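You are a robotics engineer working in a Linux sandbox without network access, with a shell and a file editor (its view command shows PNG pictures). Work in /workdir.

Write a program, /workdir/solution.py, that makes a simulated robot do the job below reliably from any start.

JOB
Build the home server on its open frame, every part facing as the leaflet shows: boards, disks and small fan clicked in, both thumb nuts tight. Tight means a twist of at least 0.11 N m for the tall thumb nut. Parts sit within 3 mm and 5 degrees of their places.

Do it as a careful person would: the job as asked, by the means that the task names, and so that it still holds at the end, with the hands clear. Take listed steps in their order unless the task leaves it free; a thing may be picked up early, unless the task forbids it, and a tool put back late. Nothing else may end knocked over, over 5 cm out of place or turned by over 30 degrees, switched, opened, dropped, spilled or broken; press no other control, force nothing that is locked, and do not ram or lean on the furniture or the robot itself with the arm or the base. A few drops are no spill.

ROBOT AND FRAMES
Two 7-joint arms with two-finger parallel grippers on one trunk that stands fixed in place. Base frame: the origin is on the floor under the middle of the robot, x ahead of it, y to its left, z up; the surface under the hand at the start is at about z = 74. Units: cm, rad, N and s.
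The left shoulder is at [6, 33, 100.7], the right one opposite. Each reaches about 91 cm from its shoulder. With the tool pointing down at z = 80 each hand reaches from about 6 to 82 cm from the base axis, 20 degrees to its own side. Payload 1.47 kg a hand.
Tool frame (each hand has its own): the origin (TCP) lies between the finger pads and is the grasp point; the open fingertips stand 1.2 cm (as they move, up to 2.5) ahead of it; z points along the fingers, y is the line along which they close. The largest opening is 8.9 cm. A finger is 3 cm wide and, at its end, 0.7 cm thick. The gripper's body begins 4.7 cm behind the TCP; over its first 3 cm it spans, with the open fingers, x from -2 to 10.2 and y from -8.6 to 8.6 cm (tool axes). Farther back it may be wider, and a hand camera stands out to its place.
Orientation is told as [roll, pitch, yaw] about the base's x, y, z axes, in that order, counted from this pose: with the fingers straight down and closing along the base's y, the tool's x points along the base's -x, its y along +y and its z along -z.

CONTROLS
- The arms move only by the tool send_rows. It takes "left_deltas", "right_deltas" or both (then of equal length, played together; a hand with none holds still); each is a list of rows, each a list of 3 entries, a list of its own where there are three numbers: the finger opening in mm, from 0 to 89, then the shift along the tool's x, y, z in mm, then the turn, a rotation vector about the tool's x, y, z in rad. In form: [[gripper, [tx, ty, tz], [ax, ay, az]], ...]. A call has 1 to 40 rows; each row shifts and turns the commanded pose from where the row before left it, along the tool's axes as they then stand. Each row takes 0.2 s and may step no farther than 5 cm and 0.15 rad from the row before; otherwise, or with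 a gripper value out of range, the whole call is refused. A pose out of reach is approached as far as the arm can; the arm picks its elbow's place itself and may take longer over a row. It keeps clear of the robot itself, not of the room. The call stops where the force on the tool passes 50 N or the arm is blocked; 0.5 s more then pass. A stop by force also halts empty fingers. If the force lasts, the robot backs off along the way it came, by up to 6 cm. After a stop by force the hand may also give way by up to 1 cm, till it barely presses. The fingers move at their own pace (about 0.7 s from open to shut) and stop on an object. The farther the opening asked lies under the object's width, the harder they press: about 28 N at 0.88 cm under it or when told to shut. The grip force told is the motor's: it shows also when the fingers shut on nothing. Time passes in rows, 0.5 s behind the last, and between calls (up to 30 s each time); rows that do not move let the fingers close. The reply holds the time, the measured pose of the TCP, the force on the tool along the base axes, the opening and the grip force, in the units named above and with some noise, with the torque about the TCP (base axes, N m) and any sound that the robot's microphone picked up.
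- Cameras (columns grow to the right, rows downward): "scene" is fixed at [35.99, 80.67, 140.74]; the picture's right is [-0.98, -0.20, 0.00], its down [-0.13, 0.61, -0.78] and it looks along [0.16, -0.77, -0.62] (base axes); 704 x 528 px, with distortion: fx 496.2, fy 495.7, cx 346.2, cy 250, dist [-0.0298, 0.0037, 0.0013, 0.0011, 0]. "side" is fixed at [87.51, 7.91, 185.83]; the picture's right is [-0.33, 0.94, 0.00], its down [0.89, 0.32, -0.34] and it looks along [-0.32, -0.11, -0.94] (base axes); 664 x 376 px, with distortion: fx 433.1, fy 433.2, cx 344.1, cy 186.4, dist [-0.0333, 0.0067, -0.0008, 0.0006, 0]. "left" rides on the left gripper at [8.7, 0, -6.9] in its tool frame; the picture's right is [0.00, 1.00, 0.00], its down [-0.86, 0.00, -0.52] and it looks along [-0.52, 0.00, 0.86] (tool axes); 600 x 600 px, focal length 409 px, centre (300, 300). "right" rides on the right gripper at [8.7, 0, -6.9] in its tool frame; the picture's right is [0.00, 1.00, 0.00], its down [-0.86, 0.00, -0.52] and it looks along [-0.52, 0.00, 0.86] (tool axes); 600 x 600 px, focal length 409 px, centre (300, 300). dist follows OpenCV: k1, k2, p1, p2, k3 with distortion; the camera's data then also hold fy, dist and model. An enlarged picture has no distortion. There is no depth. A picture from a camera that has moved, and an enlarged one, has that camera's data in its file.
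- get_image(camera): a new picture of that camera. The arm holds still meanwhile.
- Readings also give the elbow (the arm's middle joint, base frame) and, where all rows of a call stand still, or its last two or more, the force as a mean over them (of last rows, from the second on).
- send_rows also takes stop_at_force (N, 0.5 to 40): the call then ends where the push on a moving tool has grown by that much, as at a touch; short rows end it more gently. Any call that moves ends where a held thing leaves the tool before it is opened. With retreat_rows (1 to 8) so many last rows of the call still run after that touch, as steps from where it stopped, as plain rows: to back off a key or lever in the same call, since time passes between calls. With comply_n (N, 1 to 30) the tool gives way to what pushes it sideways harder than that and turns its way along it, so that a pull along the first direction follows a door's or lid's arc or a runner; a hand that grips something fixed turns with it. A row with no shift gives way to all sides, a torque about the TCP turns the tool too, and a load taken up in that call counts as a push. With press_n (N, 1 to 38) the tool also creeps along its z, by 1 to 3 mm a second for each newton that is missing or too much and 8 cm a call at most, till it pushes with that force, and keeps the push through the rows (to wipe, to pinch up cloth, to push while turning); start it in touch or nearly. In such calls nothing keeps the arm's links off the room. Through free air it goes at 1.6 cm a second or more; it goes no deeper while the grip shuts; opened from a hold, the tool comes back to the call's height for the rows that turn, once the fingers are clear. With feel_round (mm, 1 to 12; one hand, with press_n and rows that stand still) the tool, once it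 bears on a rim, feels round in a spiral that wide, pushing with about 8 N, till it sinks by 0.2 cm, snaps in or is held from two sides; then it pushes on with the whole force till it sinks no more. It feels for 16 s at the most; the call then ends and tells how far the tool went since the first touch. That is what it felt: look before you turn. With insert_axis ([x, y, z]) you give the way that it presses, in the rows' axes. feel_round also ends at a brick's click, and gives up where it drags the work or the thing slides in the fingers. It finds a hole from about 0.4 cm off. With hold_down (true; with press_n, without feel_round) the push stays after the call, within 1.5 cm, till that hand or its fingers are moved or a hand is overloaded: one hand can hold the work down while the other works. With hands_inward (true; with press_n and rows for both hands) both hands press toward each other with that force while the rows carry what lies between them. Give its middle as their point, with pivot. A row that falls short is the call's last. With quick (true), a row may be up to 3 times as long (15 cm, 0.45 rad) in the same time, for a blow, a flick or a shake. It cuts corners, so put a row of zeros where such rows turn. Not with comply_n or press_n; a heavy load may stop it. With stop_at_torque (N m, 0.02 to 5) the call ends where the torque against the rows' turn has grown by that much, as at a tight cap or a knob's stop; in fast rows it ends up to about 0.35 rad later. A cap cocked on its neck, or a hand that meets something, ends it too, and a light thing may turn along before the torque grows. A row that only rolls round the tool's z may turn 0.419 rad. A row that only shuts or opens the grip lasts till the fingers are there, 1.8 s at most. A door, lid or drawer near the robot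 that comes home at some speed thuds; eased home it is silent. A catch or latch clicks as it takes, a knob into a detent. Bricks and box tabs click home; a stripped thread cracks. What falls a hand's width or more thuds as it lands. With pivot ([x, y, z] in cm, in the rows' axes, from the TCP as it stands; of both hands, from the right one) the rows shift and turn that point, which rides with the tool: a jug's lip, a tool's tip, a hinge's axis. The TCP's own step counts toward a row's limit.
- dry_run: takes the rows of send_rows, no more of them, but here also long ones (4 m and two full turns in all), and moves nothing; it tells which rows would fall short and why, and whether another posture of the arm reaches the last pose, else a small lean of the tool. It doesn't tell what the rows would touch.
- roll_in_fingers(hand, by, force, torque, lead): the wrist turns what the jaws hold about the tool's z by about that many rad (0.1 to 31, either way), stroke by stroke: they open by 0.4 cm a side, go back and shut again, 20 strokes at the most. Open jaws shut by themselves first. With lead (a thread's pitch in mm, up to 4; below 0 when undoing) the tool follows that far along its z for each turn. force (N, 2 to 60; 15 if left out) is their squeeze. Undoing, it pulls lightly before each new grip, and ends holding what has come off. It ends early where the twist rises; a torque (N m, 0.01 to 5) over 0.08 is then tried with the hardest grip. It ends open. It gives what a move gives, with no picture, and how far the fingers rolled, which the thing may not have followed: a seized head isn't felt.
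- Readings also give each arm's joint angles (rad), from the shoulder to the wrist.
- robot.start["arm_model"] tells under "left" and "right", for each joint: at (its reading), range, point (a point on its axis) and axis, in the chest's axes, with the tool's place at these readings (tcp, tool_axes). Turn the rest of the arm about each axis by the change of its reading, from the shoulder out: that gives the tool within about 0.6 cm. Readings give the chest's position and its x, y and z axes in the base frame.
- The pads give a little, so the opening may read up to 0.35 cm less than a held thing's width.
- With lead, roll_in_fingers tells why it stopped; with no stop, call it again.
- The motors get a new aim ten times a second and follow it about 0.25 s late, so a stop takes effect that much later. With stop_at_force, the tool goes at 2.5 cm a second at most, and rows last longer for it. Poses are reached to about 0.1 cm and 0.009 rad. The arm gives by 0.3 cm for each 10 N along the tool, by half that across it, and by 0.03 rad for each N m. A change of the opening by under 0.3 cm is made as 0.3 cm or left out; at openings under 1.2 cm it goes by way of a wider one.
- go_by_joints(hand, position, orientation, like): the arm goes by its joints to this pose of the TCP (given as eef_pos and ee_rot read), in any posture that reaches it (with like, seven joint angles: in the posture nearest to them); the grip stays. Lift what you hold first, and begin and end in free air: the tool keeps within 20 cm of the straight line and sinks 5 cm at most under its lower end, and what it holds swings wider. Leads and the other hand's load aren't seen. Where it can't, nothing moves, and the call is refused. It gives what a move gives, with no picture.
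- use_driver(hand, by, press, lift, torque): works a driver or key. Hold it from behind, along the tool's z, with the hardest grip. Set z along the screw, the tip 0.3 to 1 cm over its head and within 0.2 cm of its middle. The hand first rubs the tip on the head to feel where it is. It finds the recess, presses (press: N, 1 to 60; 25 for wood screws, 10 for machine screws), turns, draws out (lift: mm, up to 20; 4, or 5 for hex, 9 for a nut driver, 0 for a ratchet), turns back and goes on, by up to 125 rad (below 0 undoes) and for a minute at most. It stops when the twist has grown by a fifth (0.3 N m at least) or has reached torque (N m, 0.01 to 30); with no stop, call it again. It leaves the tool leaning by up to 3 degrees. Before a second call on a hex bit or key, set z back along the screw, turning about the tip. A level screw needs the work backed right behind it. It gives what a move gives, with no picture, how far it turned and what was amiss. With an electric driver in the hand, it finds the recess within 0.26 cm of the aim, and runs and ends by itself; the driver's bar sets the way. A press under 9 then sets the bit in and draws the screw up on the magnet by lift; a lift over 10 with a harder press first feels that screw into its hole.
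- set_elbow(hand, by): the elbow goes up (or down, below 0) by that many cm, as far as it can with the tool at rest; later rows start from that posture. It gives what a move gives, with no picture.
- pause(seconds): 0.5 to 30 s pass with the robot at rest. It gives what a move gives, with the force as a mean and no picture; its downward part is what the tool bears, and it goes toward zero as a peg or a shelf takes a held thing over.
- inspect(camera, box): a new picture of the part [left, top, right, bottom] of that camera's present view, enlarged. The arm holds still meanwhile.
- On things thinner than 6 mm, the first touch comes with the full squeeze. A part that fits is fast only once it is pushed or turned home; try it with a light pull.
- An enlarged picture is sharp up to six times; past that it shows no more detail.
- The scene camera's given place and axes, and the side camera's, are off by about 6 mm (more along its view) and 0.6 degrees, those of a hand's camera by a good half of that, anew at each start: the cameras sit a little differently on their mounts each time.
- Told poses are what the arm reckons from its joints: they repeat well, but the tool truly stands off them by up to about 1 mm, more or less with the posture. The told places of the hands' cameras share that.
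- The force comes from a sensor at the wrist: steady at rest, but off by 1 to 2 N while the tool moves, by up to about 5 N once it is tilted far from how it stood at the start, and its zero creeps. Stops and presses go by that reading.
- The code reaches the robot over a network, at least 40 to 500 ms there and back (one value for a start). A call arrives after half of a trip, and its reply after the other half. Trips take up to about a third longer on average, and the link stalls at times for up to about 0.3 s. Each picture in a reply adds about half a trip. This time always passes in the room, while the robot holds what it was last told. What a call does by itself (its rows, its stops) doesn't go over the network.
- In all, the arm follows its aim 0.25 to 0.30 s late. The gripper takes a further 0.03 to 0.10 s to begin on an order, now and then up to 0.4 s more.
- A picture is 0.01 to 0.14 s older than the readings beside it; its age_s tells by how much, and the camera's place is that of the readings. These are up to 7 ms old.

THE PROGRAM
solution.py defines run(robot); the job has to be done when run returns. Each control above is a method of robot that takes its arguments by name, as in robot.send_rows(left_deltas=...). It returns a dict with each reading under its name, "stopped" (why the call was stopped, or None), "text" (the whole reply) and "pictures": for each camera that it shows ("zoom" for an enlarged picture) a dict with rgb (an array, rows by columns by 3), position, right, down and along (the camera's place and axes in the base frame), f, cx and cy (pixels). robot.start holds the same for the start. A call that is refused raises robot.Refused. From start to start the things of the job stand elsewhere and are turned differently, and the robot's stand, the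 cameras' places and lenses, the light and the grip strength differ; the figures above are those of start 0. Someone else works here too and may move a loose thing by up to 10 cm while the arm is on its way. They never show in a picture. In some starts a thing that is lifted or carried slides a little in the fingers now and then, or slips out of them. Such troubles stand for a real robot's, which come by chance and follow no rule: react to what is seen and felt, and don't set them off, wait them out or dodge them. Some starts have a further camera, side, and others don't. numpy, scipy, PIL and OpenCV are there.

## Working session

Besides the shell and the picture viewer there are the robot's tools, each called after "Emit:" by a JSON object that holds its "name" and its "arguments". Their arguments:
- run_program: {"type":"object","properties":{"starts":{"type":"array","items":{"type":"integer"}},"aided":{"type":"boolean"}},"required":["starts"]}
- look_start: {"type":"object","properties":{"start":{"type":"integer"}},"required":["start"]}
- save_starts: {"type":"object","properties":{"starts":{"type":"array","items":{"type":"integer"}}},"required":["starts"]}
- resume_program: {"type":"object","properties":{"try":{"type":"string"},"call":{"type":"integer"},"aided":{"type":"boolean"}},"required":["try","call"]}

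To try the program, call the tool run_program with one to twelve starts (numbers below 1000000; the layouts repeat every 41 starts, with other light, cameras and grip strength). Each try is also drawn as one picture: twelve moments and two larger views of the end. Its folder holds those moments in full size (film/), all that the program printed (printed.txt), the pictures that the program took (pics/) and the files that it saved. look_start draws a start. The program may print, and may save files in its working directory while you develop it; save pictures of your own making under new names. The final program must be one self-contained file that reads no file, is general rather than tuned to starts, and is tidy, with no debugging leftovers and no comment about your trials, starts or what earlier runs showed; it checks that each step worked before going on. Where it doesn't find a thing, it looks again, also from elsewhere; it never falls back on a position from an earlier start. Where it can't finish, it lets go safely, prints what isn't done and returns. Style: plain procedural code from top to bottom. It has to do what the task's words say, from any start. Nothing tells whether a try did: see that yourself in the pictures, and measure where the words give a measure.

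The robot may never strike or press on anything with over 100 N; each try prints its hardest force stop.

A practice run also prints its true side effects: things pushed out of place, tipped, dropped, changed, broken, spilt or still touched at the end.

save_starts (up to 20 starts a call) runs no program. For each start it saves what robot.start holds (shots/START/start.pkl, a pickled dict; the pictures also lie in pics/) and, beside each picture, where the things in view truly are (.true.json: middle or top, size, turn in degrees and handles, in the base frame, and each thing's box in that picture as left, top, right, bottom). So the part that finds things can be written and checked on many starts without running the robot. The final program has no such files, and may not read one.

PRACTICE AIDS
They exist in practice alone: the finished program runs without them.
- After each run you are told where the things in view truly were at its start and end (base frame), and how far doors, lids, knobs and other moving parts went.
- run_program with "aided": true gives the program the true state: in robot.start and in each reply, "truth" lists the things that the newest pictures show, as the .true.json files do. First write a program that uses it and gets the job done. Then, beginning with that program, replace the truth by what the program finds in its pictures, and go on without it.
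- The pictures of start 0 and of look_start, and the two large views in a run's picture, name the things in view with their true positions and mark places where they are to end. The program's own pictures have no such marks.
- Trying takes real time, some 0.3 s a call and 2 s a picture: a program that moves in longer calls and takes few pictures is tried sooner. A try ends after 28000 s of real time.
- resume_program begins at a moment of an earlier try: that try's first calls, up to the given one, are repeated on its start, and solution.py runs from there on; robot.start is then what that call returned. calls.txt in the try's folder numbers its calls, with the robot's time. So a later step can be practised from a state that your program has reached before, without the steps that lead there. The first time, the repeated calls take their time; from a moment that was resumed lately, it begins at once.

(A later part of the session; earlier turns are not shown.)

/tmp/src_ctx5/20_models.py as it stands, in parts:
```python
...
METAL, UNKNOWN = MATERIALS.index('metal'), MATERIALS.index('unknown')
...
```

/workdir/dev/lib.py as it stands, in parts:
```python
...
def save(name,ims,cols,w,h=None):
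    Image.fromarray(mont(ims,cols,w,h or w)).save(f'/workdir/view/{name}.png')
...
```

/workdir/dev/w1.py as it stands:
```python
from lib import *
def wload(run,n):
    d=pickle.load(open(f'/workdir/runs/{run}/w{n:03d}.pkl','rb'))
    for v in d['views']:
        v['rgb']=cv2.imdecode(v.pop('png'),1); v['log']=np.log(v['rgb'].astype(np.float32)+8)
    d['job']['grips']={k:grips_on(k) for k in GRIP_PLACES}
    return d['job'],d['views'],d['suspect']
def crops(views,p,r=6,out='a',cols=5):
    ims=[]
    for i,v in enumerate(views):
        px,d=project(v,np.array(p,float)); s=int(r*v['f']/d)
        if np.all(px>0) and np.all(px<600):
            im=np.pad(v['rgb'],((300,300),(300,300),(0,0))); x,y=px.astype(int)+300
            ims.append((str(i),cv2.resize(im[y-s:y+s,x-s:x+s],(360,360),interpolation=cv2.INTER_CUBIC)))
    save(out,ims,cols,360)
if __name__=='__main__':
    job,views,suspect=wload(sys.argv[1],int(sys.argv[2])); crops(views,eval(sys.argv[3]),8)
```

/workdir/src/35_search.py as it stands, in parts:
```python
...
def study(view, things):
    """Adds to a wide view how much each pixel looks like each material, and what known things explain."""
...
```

```bash
cd /workdir/dev && cat > w3.py <<'EOF'
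from w1 import *
job,views,suspect=wload(sys.argv[1],int(sys.argv[2]))
for v in views: study(v,job['things'])
ims=[]
for i in eval(sys.argv[3]):
    v=views[i]; L=v['likeness'][sorted(set(suspect['shape']['material'])-{UNKNOWN})].max(0)
    ims+=[(str(i),v['rgb']),('',cv2.resize(np.uint8(255*np.dstack([1-np.maximum(v['explained'],v['likeness'][0]),L*(1-v['explained']),L*0])),(600,600)))]
save('a',ims,4,450)
EOF
python3 w3.py 014_start10 129 "0,10,11,12"; cat /tmp/p1.txt
```

```text
 0 boa:L pro:L15/15 mem:R mem:R coo:L nut[58.9]:L15/15:L30/60:L nut[66.8]:L30/60:L sma:L15/15 car:R30/60:R45/45 dis:R dis:R pow:R15/15 lar:R15/15 lar:R15/15 21
 1 boa:L pro:L15/15 mem:R mem:R coo:L nut[51.3]:R30/60:L nut[59.5]:L30/60:L sma:L15/15 car:R30/60:L45/45 dis:R dis:R pow:R lar:L30/30 lar:R15/15 10
```

View /workdir/view/a.png

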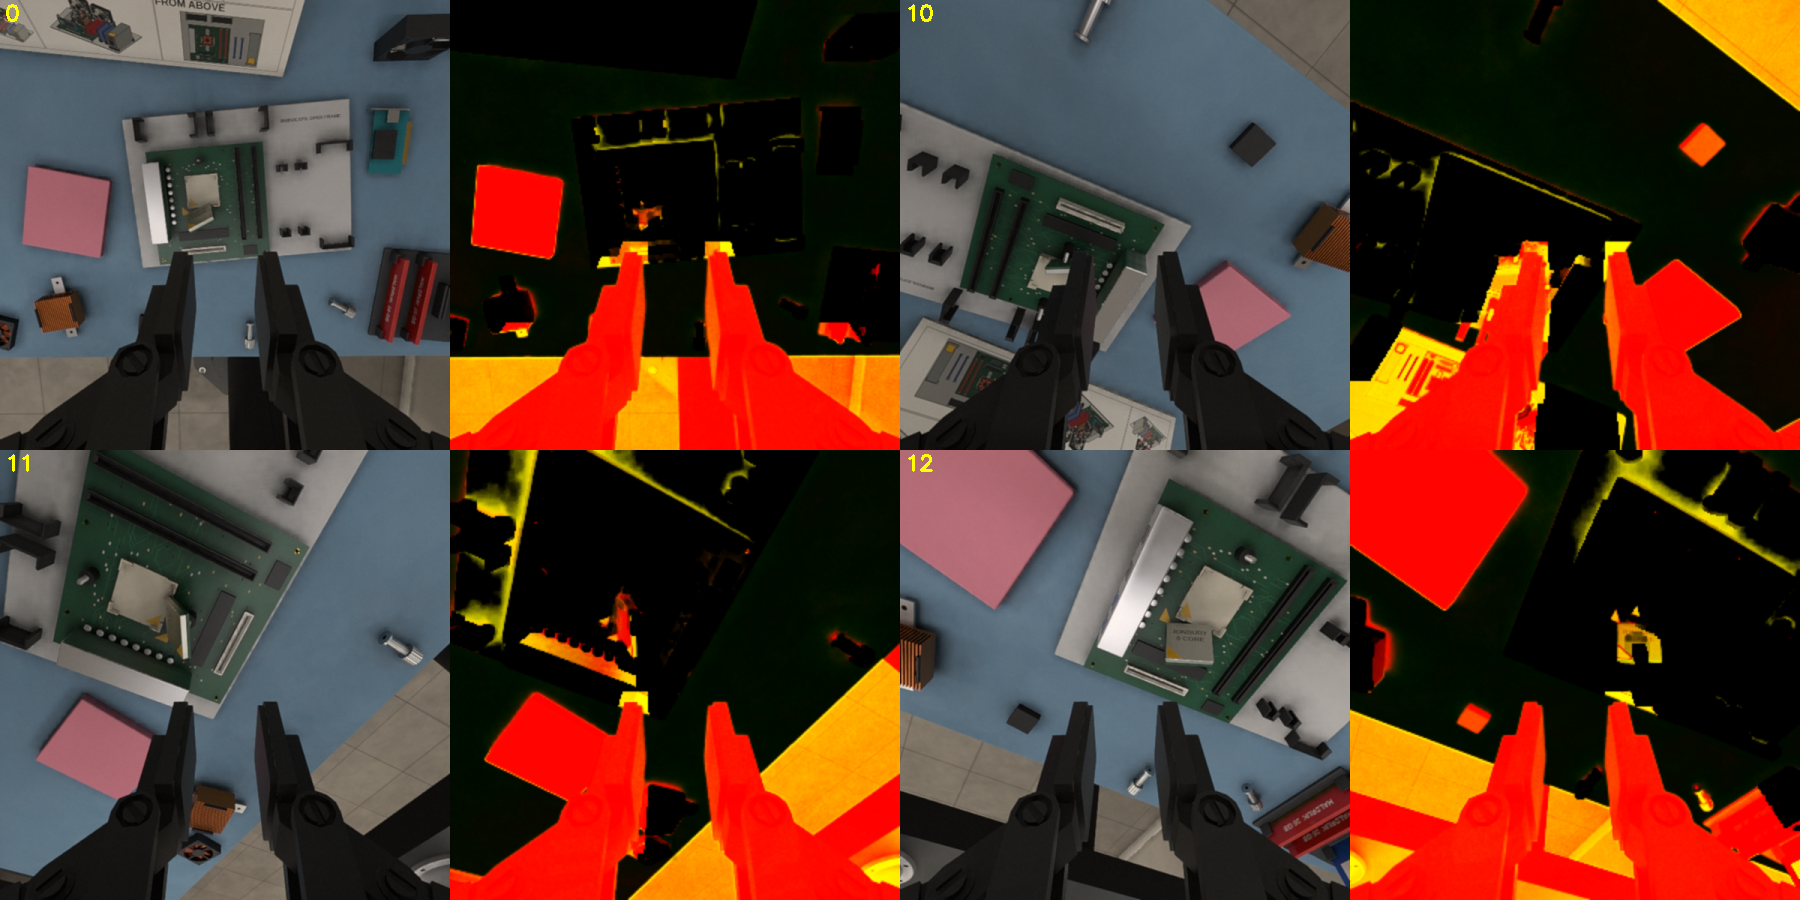

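```bash
cd /workdir; ls; wc -l src/*; cat /tmp/p1.txt | tail -40; ps aux | grep python | head
```

```text
dev
pics
runs
shots
solution.py
src
start0
view
   72 src/10_geometry.py
  213 src/20_models.py
  155 src/30_fit.py
  171 src/35_search.py
   67 src/40_kinematics.py
   33 src/45_clearance.py
  192 src/50_motion.py
   71 src/55_looking.py
  123 src/60_grips.py
  160 src/65_planning.py
   40 src/70_seats.py
  171 src/80_survey.py
  161 src/85_handling.py
  177 src/87_fitting.py
   95 src/90_run.py
 1901 total
 0 boa:L pro:L15/15 mem:R mem:R coo:L nut[58.9]:L15/15:L30/60:L nut[66.8]:L30/60:L sma:L15/15 car:R30/60:R45/45 dis:R dis:R pow:R15/15 lar:R15/15 lar:R15/15 21
 1 boa:L pro:L15/15 mem:R mem:R coo:L nut[51.3]:R30/60:L nut[59.5]:L30/60:L sma:L15/15 car:R30/60:L45/45 dis:R dis:R pow:R lar:L30/30 lar:R15/15 10
agent     5723  0.0  0.0   4320  2576 ?        S    07:58   0:00 grep python
```

```bash
cd /workdir; cat src/10_geometry.py src/20_models.py
```

```text
import itertools

import cv2
import numpy as np
from scipy import ndimage
from scipy.spatial.transform import Rotation

# ---------------------------------------------------------------- geometry
# Lengths are in cm. A pose is a 4 x 4 matrix.

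TABLE = 74.0
UP = np.array([0.0, 0.0, 1.0])


def unit(v):
    return v / np.maximum(np.linalg.norm(v, axis=-1, keepdims=True), 1e-9)


def pose(position=(0, 0, 0), axes=None):
    T = np.eye(4)
    T[:3, 3] = position
    if axes is not None:
        T[:3, :3] = axes
    return T


def shift(x, y, z):
    return pose((x, y, z))


def turn(x, y, z):
    """The pose that only turns, by this rotation vector."""
    return pose(axes=cv2.Rodrigues(np.array([x, y, z], float))[0])


def inverse(T):
    return np.linalg.inv(T)


def apply(T, points):
    return np.asarray(points, float) @ T[:3, :3].T + T[:3, 3]


def rotation_vector(T):
    return Rotation.from_matrix(T[:3, :3]).as_rotvec()


def difference(A, B):
    """Distance and angle between two poses."""
    cosine = (np.sum(A[:3, :3] * B[:3, :3]) - 1) / 2
    return np.linalg.norm(A[:3, 3] - B[:3, 3]), np.arccos(np.clip(cosine, -1, 1))


def blend(A, B, share):
    step = turn(*share * rotation_vector(inverse(A) @ B))
    return pose(A[:3, 3] + share * (B[:3, 3] - A[:3, 3]), (A @ step)[:3, :3])


def raised(T, height):
    return shift(0, 0, height) @ T


def backed(T, distance):
    """Tool poses drawn back upward, square to the line along which the fingers close."""
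    closing, T = T[..., :3, 1], T.copy()
    T[..., :3, 3] += distance * unit(UP - closing[..., 2:] * closing)
    return T


def wrapped(angle):
    return (angle + np.pi) % (2 * np.pi) - np.pi


# ---------------------------------------------------------------- the shapes of the things
# Each thing is a set of boxes and upright cylinders. Its axes are those that it has in the
# finished server: x to the right and y to the back in the leaflet's view from above.

# A material's look is told against the table's: red over green, yellow over blue and brightness
# (see opponent), each with its spread.
LOOKS = {
    'table': ((0, 0, -0.04), (0.05, 0.07, 0.22)), 'white': ((0.15, 0.2, 0.2), (0.06, 0.07, 0.1)),
    'black': ((0.14, 0.19, -0.55), (0.09, 0.1, 0.24)), 'green': ((-0.16, 0.2, -0.35), (0.14, 0.1, 0.28)),
    'teal': ((-0.38, -0.16, -0.22), (0.16, 0.12, 0.25)), 'red': ((0.85, 0.6, -0.4), (0.3, 0.2, 0.35)),
    'blue': ((-0.08, -0.38, -0.35), (0.12, 0.2, 0.3)), 'copper': ((0.56, 0.88, -0.38), (0.2, 0.33, 0.35)),
    'yellow': ((0.31, 1.35, -0.04), (0.1, 0.45, 0.22)), 'brass': ((0.29, 0.9, -0.1), (0.12, 0.4, 0.28)),
    'cream': ((0.17, 0.29, 0.17), (0.06, 0.08, 0.15)), 'grey': ((0.13, 0.18, -0.02), (0.06, 0.07, 0.13)),
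    'pink': ((0.47, 0.3, 0.1), (0.1, 0.1, 0.2)), 'paper': ((0.17, 0.27, 0.1), (0.07, 0.1, 0.2)),
    'metal': ((0.14, 0.2, 0.08), (0.07, 0.09, 0.27)), 'unknown': ((0, 0, 0), (9, 9, 9)),
}
TABLE_LOOK = np.array([-0.15, -0.18, 2.44])
MATERIALS = list(LOOKS)
METAL, UNKNOWN = MATERIALS.index('metal'), MATERIALS.index('unknown')
COLOURS, COLOUR_SPREADS = np.array(list(LOOKS.values()), np.float32).transpose(1, 0, 2)


def box(material, x, y, z, bevel=0.0):
    """Each of x, y is a (from, to) range or a half width."""
    x, y = [(-a, a) if np.isscalar(a) else sorted(a) for a in (x, y)]
    return [(MATERIALS.index(material), (x[0], y[0], z[0]), (x[1], y[1], z[1]), False, bevel)]


def cylinder(material, x, y, radius, z):
    return [(MATERIALS.index(material), (x - radius, y - radius, z[0]), (x + radius, y + radius, z[1]), True, 0.0)]


def mark(material, x, y, z):
    """A patch of colour on a face, whose outline is not exact."""
    return box(material, x, y, (z - 0.02, z + 0.01), None)


def guides(x, y, half_x, half_y, z, cheek, wall=0.3):
    """Two U-shaped guides that take the ends of a part; the halves are their outer measures."""
    solids = []
    for end in (-1, 1):
        for side in (-1, 1):
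            if half_x > half_y:
                solids += box('black', (x + end * half_x, x + end * (half_x - cheek)),
                              (y + side * half_y, y + side * (half_y - wall)), z)
            else:
                solids += box('black', (x + side * half_x, x + side * (half_x - wall)),
                              (y + end * half_y, y + end * (half_y - cheek)), z)
        if half_x > half_y:
            solids += box('black', (x + end * half_x, x + end * (half_x - wall)), (y - half_y, y + half_y), z)
        else:
            solids += box('black', (x - half_x, x + half_x), (y + end * half_y, y + end * (half_y - wall)), z)
    return solids


def edge_samples(solids, spacing):
    """Points along all edges: place, direction, both face normals, rounding radius and solid."""
    rows = []
    for index, (material, low, high, is_round, bevel) in enumerate(solids):
        if material == UNKNOWN or bevel is None:
            continue
        low, high = np.array(low, float), np.array(high, float)
        middle, half = (low + high) / 2, (high - low) / 2

        def along(axis):
            reach = half[axis] - bevel - 0.1
            count = int(min(2 * reach / spacing + 1, 24)) if reach > 0 else 0
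            return [np.eye(3)[axis] * reach * ((2 * k + 1) / count - 1) for k in range(count)]

        if is_round:
            count = int(np.clip(6.3 * half[0] / spacing, 12, 28))
            for angle in np.arange(count) * 2 * np.pi / count:
                out = np.array([np.cos(angle), np.sin(angle), 0])
                for end in (-UP, UP):
                    rows.append(np.r_[middle + half * (out + end), np.cross(UP, out), out, end, 0, index])
            for step in along(2):
                for way in (-UP, UP):
                    rows.append(np.r_[middle + step, way, np.zeros(6), half[0], index])
            continue
        for axis in range(3):
            for first in np.eye(3)[(axis + 1) % 3] * [[-1], [1]]:
                for second in np.eye(3)[(axis + 2) % 3] * [[-1], [1]]:
                    corner = middle + (half - bevel) * (first + second)
                    rows += [np.r_[corner + step, np.eye(3)[axis], first, second, bevel, index]
                             for step in along(axis)]
    return np.array(rows)


def shape(solids, spacing=None):
    material, low, high, is_round, _ = [np.array(column) for column in zip(*solids)]
    return dict(material=material, low=low.astype(float), high=high.astype(float), round=is_round,
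                middle=(low.min(0) + high.max(0)) / 2, half=(high.max(0) - low.min(0)) / 2,
                edges=edge_samples(solids, spacing) if spacing else None)


BOARD_HOLES = [(-7.8, -7.8), (7.8, -7.8), (-5.0, 7.8), (2.8, 7.8)]
PLATE = 0.8
BOARD_AT = (-5.0, -2.2, 1.6)
STUDS = [(-0.8, -2.1), (-0.8, 6.5)]


def frame_solids():
    solids = box('white', 16.5, 11.25, (0.3, PLATE), 0.1) + box('unknown', 15, 10, (0, 0.3))
    for x, y in BOARD_HOLES:
        solids += cylinder('brass', x + BOARD_AT[0], y + BOARD_AT[1], 0.4, (PLATE, BOARD_AT[2]))
    for x in (-10.0, 0.0):
        solids += guides(x, 9.3, 4.35, 1.6, (PLATE, 3.4), 1.1)
    for x in (6.0, 8.8):
        solids += guides(x, -2.5, 0.7, 5.35, (PLATE, 3.0), 1.1)
    return solids + guides(13.8, -2.5, 2.4, 7.9, (PLATE, 2.4), 1.5, 0.35)


def board_solids():
    solids = box('green', 8.5, 8.5, (0, 0.16)) + box('metal', (-8.5, -6.1), (-4.45, 6.75), (0.16, 3.35), 0.08)
    solids += box('cream', (-3.1, 1.5), (-0.1, 4.5), (0.16, 0.46))
    for x in (-3.13, 1.53):
        for y in (-0.13, 4.53):
            inward_x, inward_y = np.sign(-0.8 - x), np.sign(2.2 - y)
            solids += box('cream', (x, x + 0.9 * inward_x), (y, y + 0.3 * inward_y), (0.46, 0.86))
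            solids += box('cream', (x, x + 0.3 * inward_x), (y, y + 0.9 * inward_y), (0.46, 0.86))
    for x in (4.7, 7.1):
        solids += box('black', (x - 0.4, x + 0.4), (-5.6, 8.0), (0.16, 0.86))
    solids += box('cream', (-4.8, 1.8), (-7.0, -6.2), (0.16, 0.86))
    solids += box('black', (-5.0, 2.5), (-5.0, -3.6), (0.16, 0.56)) + box('black', (4.5, 6.6), (-8.0, -6.6), (0.16, 0.46))
    for x, y in STUDS:
        solids += cylinder('black', x, y, 0.6, (0.16, 1.7)) + cylinder('metal', x, y, 0.2, (1.7, 3.1))
    return solids + box('unknown', (-5.7, -5.1), (-2.3, 6.0), (0.16, 0.95))


SHAPES = {
    'frame': shape(frame_solids(), 0.35),
    'board': shape(board_solids(), 0.3),
    'processor': shape(box('green', 2.0, 2.0, (0, 0.2)) + box('metal', 1.93, 1.93, (0.2, 0.7), 0.08)
                       + mark('yellow', (-1.8, -1.0), (-1.8, -1.0), 0.7), 0.15),
    'memory': shape(box('red', 0.35, 6.65, (0.6, 3.4), 0.08) + box('brass', 0.08, 6.5, (0, 0.6)), 0.15),
    'cooler': shape(box('copper', 2.75, 2.55, (0.8, 3.2)) + box('metal', 0.8, 5.1, (0.6, 0.78))
                    + box('unknown', 1.8, 1.8, (0, 0.6)) + box('black', (2.55, 2.8), 1.5, (3.2, 3.55))
                    + box('black', (-2.8, -2.55), 1.5, (3.2, 3.55)), 0.15),
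    'nut': shape(cylinder('metal', 0, 0, 0.74, (0, 0.2)) + cylinder('metal', 0, 0, 0.45, (0.2, 2.8))
                 + cylinder('metal', 0, 0, 0.82, (2.8, 4.2)), 0.1),
    'small fan': shape(box('black', 2.5, 2.5, (0, 1.4)) + mark('copper', 1.6, 1.6, 1.4)
                       + mark('black', 0.75, 0.75, 1.401), 0.15),
    'card': shape(box('teal', 4.5, 0.08, (0.6, 5.6)) + box('brass', 3.0, 0.1, (0, 0.6))
                  + box('black', (-1.8, 2.4), 0.62, (2.2, 5.4)) + box('metal', (-4.5, -2.8), 0.75, (2.4, 4.0))
                  + box('metal', (-4.6, -4.5), 0.9, (1.0, 6.6)), 0.15),
    'disk': shape(box('blue', 0.35, 5.0, (0, 7.0), 0.1), 0.2),
    'power supply': shape(box('grey', 2.0, 7.5, (0, 8.15), 0.1) + box('yellow', 1.4, (-6.85, -4.05), (8.15, 8.16)), 0.2),
    'large fan': shape(box('black', 4.0, 1.25, (0, 8.0)), 0.2),
    'leaflet': shape(box('paper', 21.0, (0, 0.3), (0.5, 30.3)), 1.0),
    'leaflet foot': shape(box('paper', 21.0, (0, 0.3), (0.5, 9.0)), 1.0),
    'holder': shape(box('black', 10.0, 7.5, (0, 0.6), 0.12) + box('black', 0.45, 2.8, (0.6, 2.0))
                    + sum((guides(x, 0, 0.7, 7.0, (0.6, 2.4), 1.45) for x in (-8.4, -4.2)), [])
                    + sum((guides(x, 0, 0.7, 5.35, (0.6, 2.4), 1.45) for x in (4.2, 8.4)), []), 0.4),
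}
SYMMETRY = {'memory': 2, 'cooler': 2, 'small fan': 4, 'disk': 2, 'large fan': 2, 'nut': 12}


def fingertip(opening):
    """How far the fingertips stand ahead of the TCP: they swing on a parallelogram."""
    return np.sqrt(5.5 ** 2 - (opening / 2 - 0.9) ** 2) - 3.0


def hand_shape(opening, swell=0.0):
    tip, inner = fingertip(opening), opening / 2
    solids = (box('unknown', 2.7, 5.1, (-8.0, -4.7)) + box('unknown', (-5.7, 3.8), 5.4, (-17.0, -8.0))
              + box('unknown', (7.3, 11.0), 1.6, (-9.8, -6.3)) + box('unknown', (3.8, 7.3), 0.8, (-12.5, -7.8)))
    for side in (-1, 1):
        for width, start, thick, z in [(1.6, 0, 0.7, (tip - 1.0, tip)), (1.6, 0, 1.3, (tip - 4.0, tip - 1.0)),
                                       (1.6, 0.2, 3.2, (tip - 5.4, tip - 4.0)),
                                       (1.2, 0.2, min(5.3, 8.6 - inner), (-8.0, tip - 5.4))]:
            solids += box('unknown', width + swell, (side * (inner + start - swell), side * (inner + thick + swell)),
                          (z[0], z[1] + swell))
    return shape(solids)


def thing(kind, T=np.eye(4), own_shape=None):
    return dict(kind=kind, shape=own_shape or SHAPES[kind], T=T, mounted=[], uneven=kind in ('board', 'card'))


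def group_of(item):
    return [item] + item['mounted']


def put_at(item, T):
    """Notes a new pose for a thing and for all that is mounted on it."""
    change = T @ inverse(item['T'])
    for each in item['mounted']:
        each['T'] = change @ each['T']
    item['T'] = T


def copy_at(item, T):
    twin = dict(item, mounted=[dict(each) for each in item['mounted']])
    put_at(twin, T)
    return twin


def among(item, things):
    return any(item is each for each in things)


def without(things, *some):
    return [each for each in things if not among(each, some)]


def corners_of(item):
    return apply(item['T'], corners(item['shape']))


def middle_of(item):
    return apply(item['T'], item['shape']['middle'])
```

```bash
cd /workdir; cat src/30_fit.py src/35_search.py
```

```text
# ---------------------------------------------------------------- fitting a shape to a picture's edges

def project(view, points):
    """Pixel columns and rows, and depth, of points in the base frame."""
    local = apply(inverse(view['T']), points)
    depth = np.maximum(local[..., 2], 0.5)
    return local[..., :2] / depth[..., None] * view['f'] + view['centre'], depth


def slab_hits(origin, rays, low, high):
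    """Where rays enter and leave boxes, for each axis."""
    safe = np.where(np.abs(rays) < 1e-9, 1e-9, rays)[:, None]
    a, b = (low - origin) / safe, (high - origin) / safe
    return np.minimum(a, b), np.maximum(a, b)


def cast(origin, rays, things):
    """Distance, material and owner (index, -1 for the table) of what each ray meets first."""
    distance = np.where(rays[:, 2] < -1e-3, (TABLE - origin[2]) / np.minimum(rays[:, 2], -1e-3), 1e3)
    material = np.where(distance < 200, 0, UNKNOWN)
    owner = np.full(len(rays), -1)
    for index, item in enumerate(things):
        form, start = item['shape'], apply(inverse(item['T']), origin)
        local = rays @ item['T'][:3, :3]
        enter, leave = slab_hits(start, local, form['middle'] - form['half'], form['middle'] + form['half'])
        near = np.flatnonzero(enter.max(2)[:, 0] < leave.min(2)[:, 0])
        if not len(near):
            continue
        local = local[near]
        enter, leave = slab_hits(start, local, form['low'], form['high'])
        enter, leave = enter.max(2), leave.min(2)
        for k in np.flatnonzero(form['round']):
            offset = start[:2] - (form['low'][k, :2] + form['high'][k, :2]) / 2
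            radius = (form['high'][k, 0] - form['low'][k, 0]) / 2
            square = np.maximum(np.sum(local[:, :2] ** 2, 1), 1e-9)
            closest = -(local[:, :2] @ offset) / square
            chord = closest ** 2 - (offset @ offset - radius ** 2) / square
            chord = np.where(chord > 0, np.sqrt(np.abs(chord)), -1.0)
            enter[:, k] = np.maximum(enter[:, k], closest - chord)
            leave[:, k] = np.minimum(leave[:, k], closest + chord)
        enter = np.where((enter < leave) & (enter > 1.5), enter, np.inf)
        first = enter.argmin(1)
        reach = enter[np.arange(len(near)), first]
        nearer = reach < distance[near]
        near = near[nearer]
        distance[near], material[near], owner[near] = reach[nearer], form['material'][first[nearer]], index
    return distance, material, owner


def outline(view, item, others):
    """The points of a thing where the picture should show a change of colour."""
    T, samples, eye = item['T'], item['shape']['edges'], view['T'][:3, 3]
    rays = unit(samples[:, :3] - apply(inverse(T), eye))
    first, second = np.sum(rays * samples[:, 6:9], 1), np.sum(rays * samples[:, 9:12], 1)
    keep = (first * second <= 0) & (np.abs(np.sum(rays * samples[:, 3:6], 1)) < 0.97)
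    samples, rays = samples[keep], rays[keep]
    out = unit(np.cross(samples[:, 3:6], rays))
    out *= np.where(np.sum(out * (samples[:, 6:9] + samples[:, 9:12]), 1) < 0, -1, 1)[:, None]
    points, out = apply(T, samples[:, :3] + samples[:, 12:13] * out), out @ T[:3, :3].T
    pixels, depth = project(view, points)
    keep = np.all((pixels > 6) & (pixels < np.array(view['log'].shape[1::-1]) - 6), 1) & (depth > 2)
    samples, points, out, pixels, depth = samples[keep], points[keep], out[keep], pixels[keep], depth[keep]
    beside = out * (np.maximum(1.5 * depth / view['f'], 0.05) + 0.45 * samples[:, 12] * samples[:, 6:9].any(1))[:, None]
    things = [item] + without(others, item) + view['hands']
    inner = cast(eye, unit(points - beside - eye), things)
    outer = cast(eye, unit(points + beside - eye), things)
    distance, own = np.linalg.norm(points - eye, axis=1), item['shape']['material'][samples[:, 13].astype(int)]
    keep = ((inner[2] == 0) & (inner[1] == own) & (inner[0] > distance - 1.0) & (outer[1] != own)
            & (outer[0] > distance - 0.5) & (outer[1] != UNKNOWN))
    ray = unit(points - eye)
    across = (project(view, points + 0.01 * out)[0] - pixels) / 0.01
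    tangent = unit(project(view, points + 0.01 * np.cross(out, ray))[0] - pixels)
    normal = tangent[:, ::-1] * [1, -1]
    scale = np.sum(across * normal, 1)
    found = dict(points=points, out=out, pixels=pixels, normal=normal * np.sign(scale)[:, None], scale=np.abs(scale),
                 inside=own, outside=outer[1], samples=samples)
    return {key: value[keep] for key, value in found.items()}


def opponent(log_colour):
    """Two colour differences, and brightness at a low weight, as shading changes it most."""
    red, green, blue = np.moveaxis(log_colour, -1, 0)
    return np.stack([(red - green) * 0.71, (red + green - 2 * blue) * 0.41, (red + green + blue) * 0.17], -1)


def find_edges(view, line, reach):
    """Offsets (cm, outward) and strengths of the fitting colour changes near each outline point."""
    step = np.maximum(reach * line['scale'] / 12, 0.7)
    blur = float(np.round(0.6 * np.median(step), 1))
    image = cv2.GaussianBlur(view['log'], (0, 0), blur) if blur > 0.5 else view['log']
    offsets = np.arange(-14, 15) * step[:, None]
    profile = 0
    for aside in (-2, -1, 0, 1, 2):
        base = line['pixels'] - 0.5 + aside * np.minimum(step, 1.5)[:, None] * line['normal'][:, ::-1] * [1, -1]
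        where = (base[:, None] + offsets[..., None] * line['normal'][:, None]).astype(np.float32)
        profile = profile + cv2.remap(image, where, None, cv2.INTER_LINEAR, borderMode=cv2.BORDER_REPLICATE) / 5
    change = opponent(profile[:, :-2] - profile[:, 2:])
    expected = unit(COLOURS[line['inside']] - COLOURS[line['outside']])
    size = np.linalg.norm(change, axis=2)
    agreement = np.sum(change * expected[:, None], 2) / np.maximum(size, 1e-6)
    shiny = (line['inside'] >= METAL) | (line['outside'] >= METAL)
    gate = np.where(shiny[:, None], 0.8, np.clip((agreement - 0.1) / 0.6, 0, 1))
    level = np.linalg.norm(np.exp(profile[:, :-2] / 2) - np.exp(profile[:, 2:] / 2), axis=2)
    before, peak, after = level[:, :-2], level[:, 1:-1], level[:, 2:]
    between = np.clip((before - after) / np.minimum(2 * (before - 2 * peak + after), -1e-6), -0.5, 0.5)
    strength = (size * gate)[:, 1:-1] * (peak >= before) * (peak > after)
    strength = strength ** 2 / (strength ** 2 + (0.03 + 0.4 * strength.max(1, keepdims=True)) ** 2)
    return (offsets[:, 2:-2] + between * step[:, None]) / line['scale'][:, None], strength ** 2


def pose_change(step, about):
    """The small motion (shift, rotation vector) in the axes of the pose 'about', as a base-frame pose."""
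    return about @ pose(step[:3], turn(*step[3:])[:3, :3]) @ inverse(about)


def motion_rows(line, about):
    """How each outline point moves outward under a small motion in the axes of 'about'."""
    lever = np.cross(line['points'] - about[:3, 3], line['out'])
    return np.hstack([line['out'] @ about[:3, :3], lever @ about[:3, :3]])


def solve_edges(rows, offsets, strengths, grain, reach, spread, so_far):
    """The motion that brings most outline points onto edges, held back by what is known already."""
    step, prior = np.zeros(rows.shape[1]), 1 / np.square(spread)
    for width in reach * np.array([0.6, 0.45, 0.35, 0.25, 0.2, 0.15]):
        width = np.hypot(width, grain)
        weights = strengths * np.exp(-0.5 * ((offsets - (rows @ step)[:, None]) / width[:, None]) ** 2)
        weights /= (weights.sum(1, keepdims=True) + 0.05) * 6 * width[:, None] ** 2
        information = (rows.T * weights.sum(1)) @ rows + np.diag(prior)
        step = np.linalg.solve(information, rows.T @ (weights * offsets).sum(1) - prior * so_far)
    return step


def fit(item, views, others, spread, about=None, reaches=(0.8, 0.4, 0.2, 0.12, 0.1)):
    """Moves a thing, with all that is mounted on it, onto its edges in the pictures. 'spread' is the doubt
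    about its pose along and about the axes of 'about'. Returns the share of its outline that was found."""
    about = pose(middle_of(item)) if about is None else about
    so_far, group = np.zeros(6), group_of(item)
    others = without(others, *group) + group
    for reach in reaches:
        lines = [(view, outline(view, each, others)) for view in views for each in group]
        lines = [(view, line) for view, line in lines if len(line['points']) >= 4]
        item['seen'] = sum(len(line['points']) for _, line in lines)
        if item['seen'] < 12:
            return 0.0
        offsets, strengths = [np.vstack(part) for part in zip(*[find_edges(view, line, reach) for view, line in lines])]
        rows = np.vstack([motion_rows(line, about) for _, line in lines])
        grain = np.concatenate([0.6 / line['scale'] + 0.008 for _, line in lines])
        step = solve_edges(rows, offsets, strengths, grain, reach, spread, so_far)
        so_far += step
        put_at(item, pose_change(step, about) @ item['T'])
    close = np.abs(offsets - (rows @ step)[:, None]) < 2 * grain[:, None] + 0.02
    return float(np.mean((strengths * close).max(1) > 0.12))



# ---------------------------------------------------------------- searching pictures for a thing

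CELL = 0.3
SHRINK = 2


def rays_through(view, pixels):
    return unit(np.c_[(pixels - view['centre']) / view['f'], np.ones(len(pixels))]) @ view['T'][:3, :3].T


def study(view, things):
    """Adds to a wide view how much each pixel looks like each material, and what known things explain."""
    size = len(view['log']) // SHRINK
    colour = opponent(cv2.resize(view['log'], (size, size), interpolation=cv2.INTER_AREA))
    table = TABLE_LOOK
    for width in ([0.12, 0.16, 0.4], [0.06, 0.08, 0.3]):
        similar = colour[np.all(np.abs(colour - table) < width, 2)]
        table = np.median(similar, 0) if len(similar) > 300 else table
    away = (colour[:, :, None] - table.astype(np.float32) - COLOURS) / COLOUR_SPREADS
    view['likeness'] = np.exp(-0.25 * np.sum(away ** 2, 3) ** 1.3).transpose(2, 0, 1).copy()
    view['likeness'][MATERIALS.index('paper')] = 1 - view['likeness'][0]
    view['depth'], view['explained'] = np.full((size, size), 300, np.float32), np.zeros((size, size), np.float32)
    for item in view['hands'] + things:
        explain(view, item)


def pixels_of(view, item):
    """Rows, columns, depths and materials of the pixels that would show a thing."""
    pixels = project(view, apply(item['T'], corners(item['shape'])))[0] / SHRINK
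    (left, top), (right, bottom) = np.clip([pixels.min(0), pixels.max(0) + 1], 0, len(view['depth'])).astype(int)
    rows, columns = np.mgrid[top:bottom, left:right].reshape(2, -1)
    depth, material, owner = cast(view['T'][:3, 3], rays_through(view, (np.c_[columns, rows] + 0.5) * SHRINK),
                                  group_of(item))
    shown = (owner >= 0) & (depth < view['depth'][rows, columns] + 0.3)
    return rows[shown], columns[shown], depth[shown], material[shown]


def explain(view, item):
    rows, columns, depth, material = pixels_of(view, item)
    view['depth'][rows, columns] = depth
    for index in set(material) - {UNKNOWN}:
        mask = np.zeros_like(view['depth'])
        mask[rows[material == index], columns[material == index]] = 1
        fitting = cv2.dilate(mask, np.ones((5, 5))) * np.minimum(2 * view['likeness'][index], 1)
        view['explained'] = np.maximum(view['explained'], cv2.dilate(fitting, np.ones((3, 3))))


def evidence(views, area, height, material):
    """A map of how much the views speak for this material (None: for nothing new) at this height."""
    points = np.float32(np.dstack(np.meshgrid(*area, [height], indexing='ij')))
    total, count, free = 0, 0.4, 0
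    for view in views:
        local = cv2.transform(points, inverse(view['T'])[:3])
        where = (local[..., :2] * (view['f'] / np.maximum(local[..., 2:], 1)) + np.float32(view['centre'])) / SHRINK - 0.5
        depth, explained, likeness = [cv2.remap(layer, where, None, cv2.INTER_LINEAR) for layer in
                                      (view['depth'], view['explained'], view['likeness'][material or 0])]
        seen = depth > np.sqrt(np.einsum('ijk,ijk->ij', local, local)) - 1.0
        total, count = total + seen * (1 - 0.9 * explained) * likeness, count + seen * (1 - 0.6 * explained)
        free = np.maximum(free, np.where(seen, np.maximum(likeness, explained), 0.3))
    return np.float32(free if material is None else total / count)


def stencil(item):
    """A thing seen from straight above, as weighted masks for each height and material and for its rim."""
    reach = int(np.linalg.norm(apply(item['T'], corners(item['shape']))[:, :2], axis=1).max() / CELL) + 5
    cells = np.mgrid[-reach:reach + 1, -reach:reach + 1].reshape(2, -1).T * CELL
    eye = np.array([0, 0, 5000.0])
    depth, material, owner = [part.reshape(2 * reach + 1, -1) for part in
                              cast(eye, unit(np.c_[cells, np.full(len(cells), TABLE)] - eye), group_of(item))]
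    inside = owner >= 0
    tops = np.where(inside, eye[2] - depth, 0).astype(np.float32)
    spacing = 1.5
    rim = (cv2.dilate(inside.astype(np.uint8), np.ones((7, 7))) > cv2.dilate(inside.astype(np.uint8), np.ones((3, 3))))
    groups = [(int(index), inside & (material == index), tops) for index in set(material[inside]) - {UNKNOWN}]
    shares = np.array([mask.sum() ** 0.3 for _, mask, _ in groups])
    groups.append((None, rim, cv2.dilate(tops, np.ones((7, 7)))))
    layers = []
    for (index, mask, heights), share in zip(groups, [*0.65 * shares / shares.sum(), 0.35]):
        levels = np.round((heights - tops.max()) / spacing)
        for level in set(levels[mask]):
            part = mask & (levels == level)
            layers.append((heights[part].mean(), index, np.float32(part * share / mask.sum())))
    return layers


def guesses(views, area, item, rest, count, yaws=None):
    """The likeliest poses of a thing that rests like this, found by turning and sliding its stencil."""
    layers = stencil(copy_at(item, rest))
    maps = [evidence(views, area, height, material) for height, material, _ in layers]
    size = len(layers[0][2])
    if yaws is None:
        yaws = np.arange(0, 360 // SYMMETRY.get(item['kind'], 1) if rest[2, 2] > 0.99 else 360, 6 if size > 60 else 10)
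    scores = []
    for yaw in yaws:
        spin = cv2.getRotationMatrix2D((size // 2, size // 2), float(yaw), 1)
        scores.append(sum(cv2.filter2D(each, -1, cv2.warpAffine(mask, spin, (size, size)), borderType=cv2.BORDER_CONSTANT)
                          for each, (_, _, mask) in zip(maps, layers)))
    scores, found = np.array(scores), []
    for _ in range(count):
        index, row, column = np.unravel_index(scores.argmax(), scores.shape)
        found.append((scores.max(), shift(area[0][row], area[1][column], 0) @ turn(0, 0, np.radians(yaws[index])) @ rest))
        alike = np.abs(wrapped(np.radians(yaws - yaws[index]))) < 0.6
        scores[alike, max(row - 6, 0):row + 7, max(column - 6, 0):column + 7] = 0
    return found


def agreement(item, views):
    """How well the colours that a thing would show at its pose agree with the views (0 to 1)."""
    sums, counts = np.zeros(len(MATERIALS)), np.zeros(len(MATERIALS))
    for view in views:
        rows, columns, _, material = pixels_of(view, item)
        likeness = view['likeness'][material, rows, columns] * (1 - 0.7 * view['explained'][rows, columns])
        sums += np.bincount(material, likeness, len(MATERIALS))
        counts += np.bincount(material, minlength=len(MATERIALS))
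    sums, counts = sums[:UNKNOWN], counts[:UNKNOWN]
    return float(np.sum(sums / (counts + 3) * counts ** 0.3) / max(np.sum(counts ** 0.3), 1))


def resting(kind, R=None, level=TABLE):
    """The pose of a thing that is turned by R and rests on this level, with its middle over the origin."""
    T = np.eye(4) if R is None else R
    points = apply(T, corners(SHAPES[kind]))
    return shift(*-apply(T, SHAPES[kind]['middle'])[:2], level - points[:, 2].min()) @ T


def best_match(item, poses, views, things, spread):
    """The score (0 to 1) and the pose of the best fit of a thing, beginning from each of these rough poses."""
    found = [(0.0, item['T'])]
    for T in poses:
        twin = copy_at(item, T)
        share = fit(twin, views, things, spread, reaches=(1.6, 1.0, 0.6, 0.4) if spread[2] > 0.3 else (0.8, 0.5, 0.35))
        if clearance(item['shape'], twin['T'], [each for each in things if each['kind'] == item['kind']])[0] > -0.25:
            found.append((np.sqrt(share * agreement(twin, views)), twin['T']))
    return max(found, key=lambda each: each[0])


def tumbled(views, area, item, count):
    """Poses at any slant in which a thing best fills the space where the views show its colours and nothing known."""
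    form, chance = item['shape'], np.random.default_rng(0)
    heights = np.arange(TABLE - CELL, TABLE + 14, CELL)
    wanted = [dict(view, likeness=view['likeness'][sorted(set(form['material']) - {UNKNOWN})].max(0)[None]) for view in views]
    space = np.stack([evidence(wanted, area, height, 0) * (height > TABLE) for height in heights], 2)
    origin, points = np.array([area[0][0], area[1][0], heights[0]]), form['half'] * chance.uniform(-1, 1, (3000, 3))
    points = points[(np.abs(points[:, None] + form['middle'] - (form['low'] + form['high']) / 2)
                     < (form['high'] - form['low']) / 2).all(2).any(1)][:100]

    def filled(places, turns):
        cells = (places[:, None] + points @ turns.as_matrix().transpose(0, 2, 1) - origin) / CELL
        return ndimage.map_coordinates(space, cells.reshape(-1, 3).T, order=1).reshape(len(places), -1).mean(1)

    odds = np.float64(ndimage.gaussian_filter(space, np.median(form['half']) / CELL / 2)).ravel() ** 6 + 1e-30
    places = origin + CELL * np.column_stack(np.unravel_index(chance.choice(space.size, 20000, p=odds / odds.sum()), space.shape))
    turns = Rotation.from_quat(chance.normal(size=(len(places), 4)))
    scores = filled(places, turns)
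    for size in np.geomspace(0.6, 0.08, 60):
        best = np.argsort(-scores)[:400]
        places, turns, scores = places[best], turns[best].as_quat(), scores[best]
        moved = places + size * chance.normal(size=places.shape)
        turned = Rotation.from_rotvec(0.35 * size * chance.normal(size=places.shape)) * Rotation.from_quat(turns)
        better = filled(moved, turned) > scores
        places[better], turns[better] = moved[better], turned.as_quat()[better]
        turns = Rotation.from_quat(turns)
        scores = filled(places, turns)
    found = []
    for index in np.argsort(-scores):
        T = pose(places[index], turns[index].as_matrix())
        if len(found) < count and all(sum(np.multiply(difference(T, other), (1, 4))) > 1.5 for other, _ in found):
            found.append((T, scores[index]))
    return [(score, T @ shift(*-form['middle'])) for T, score in found]
```

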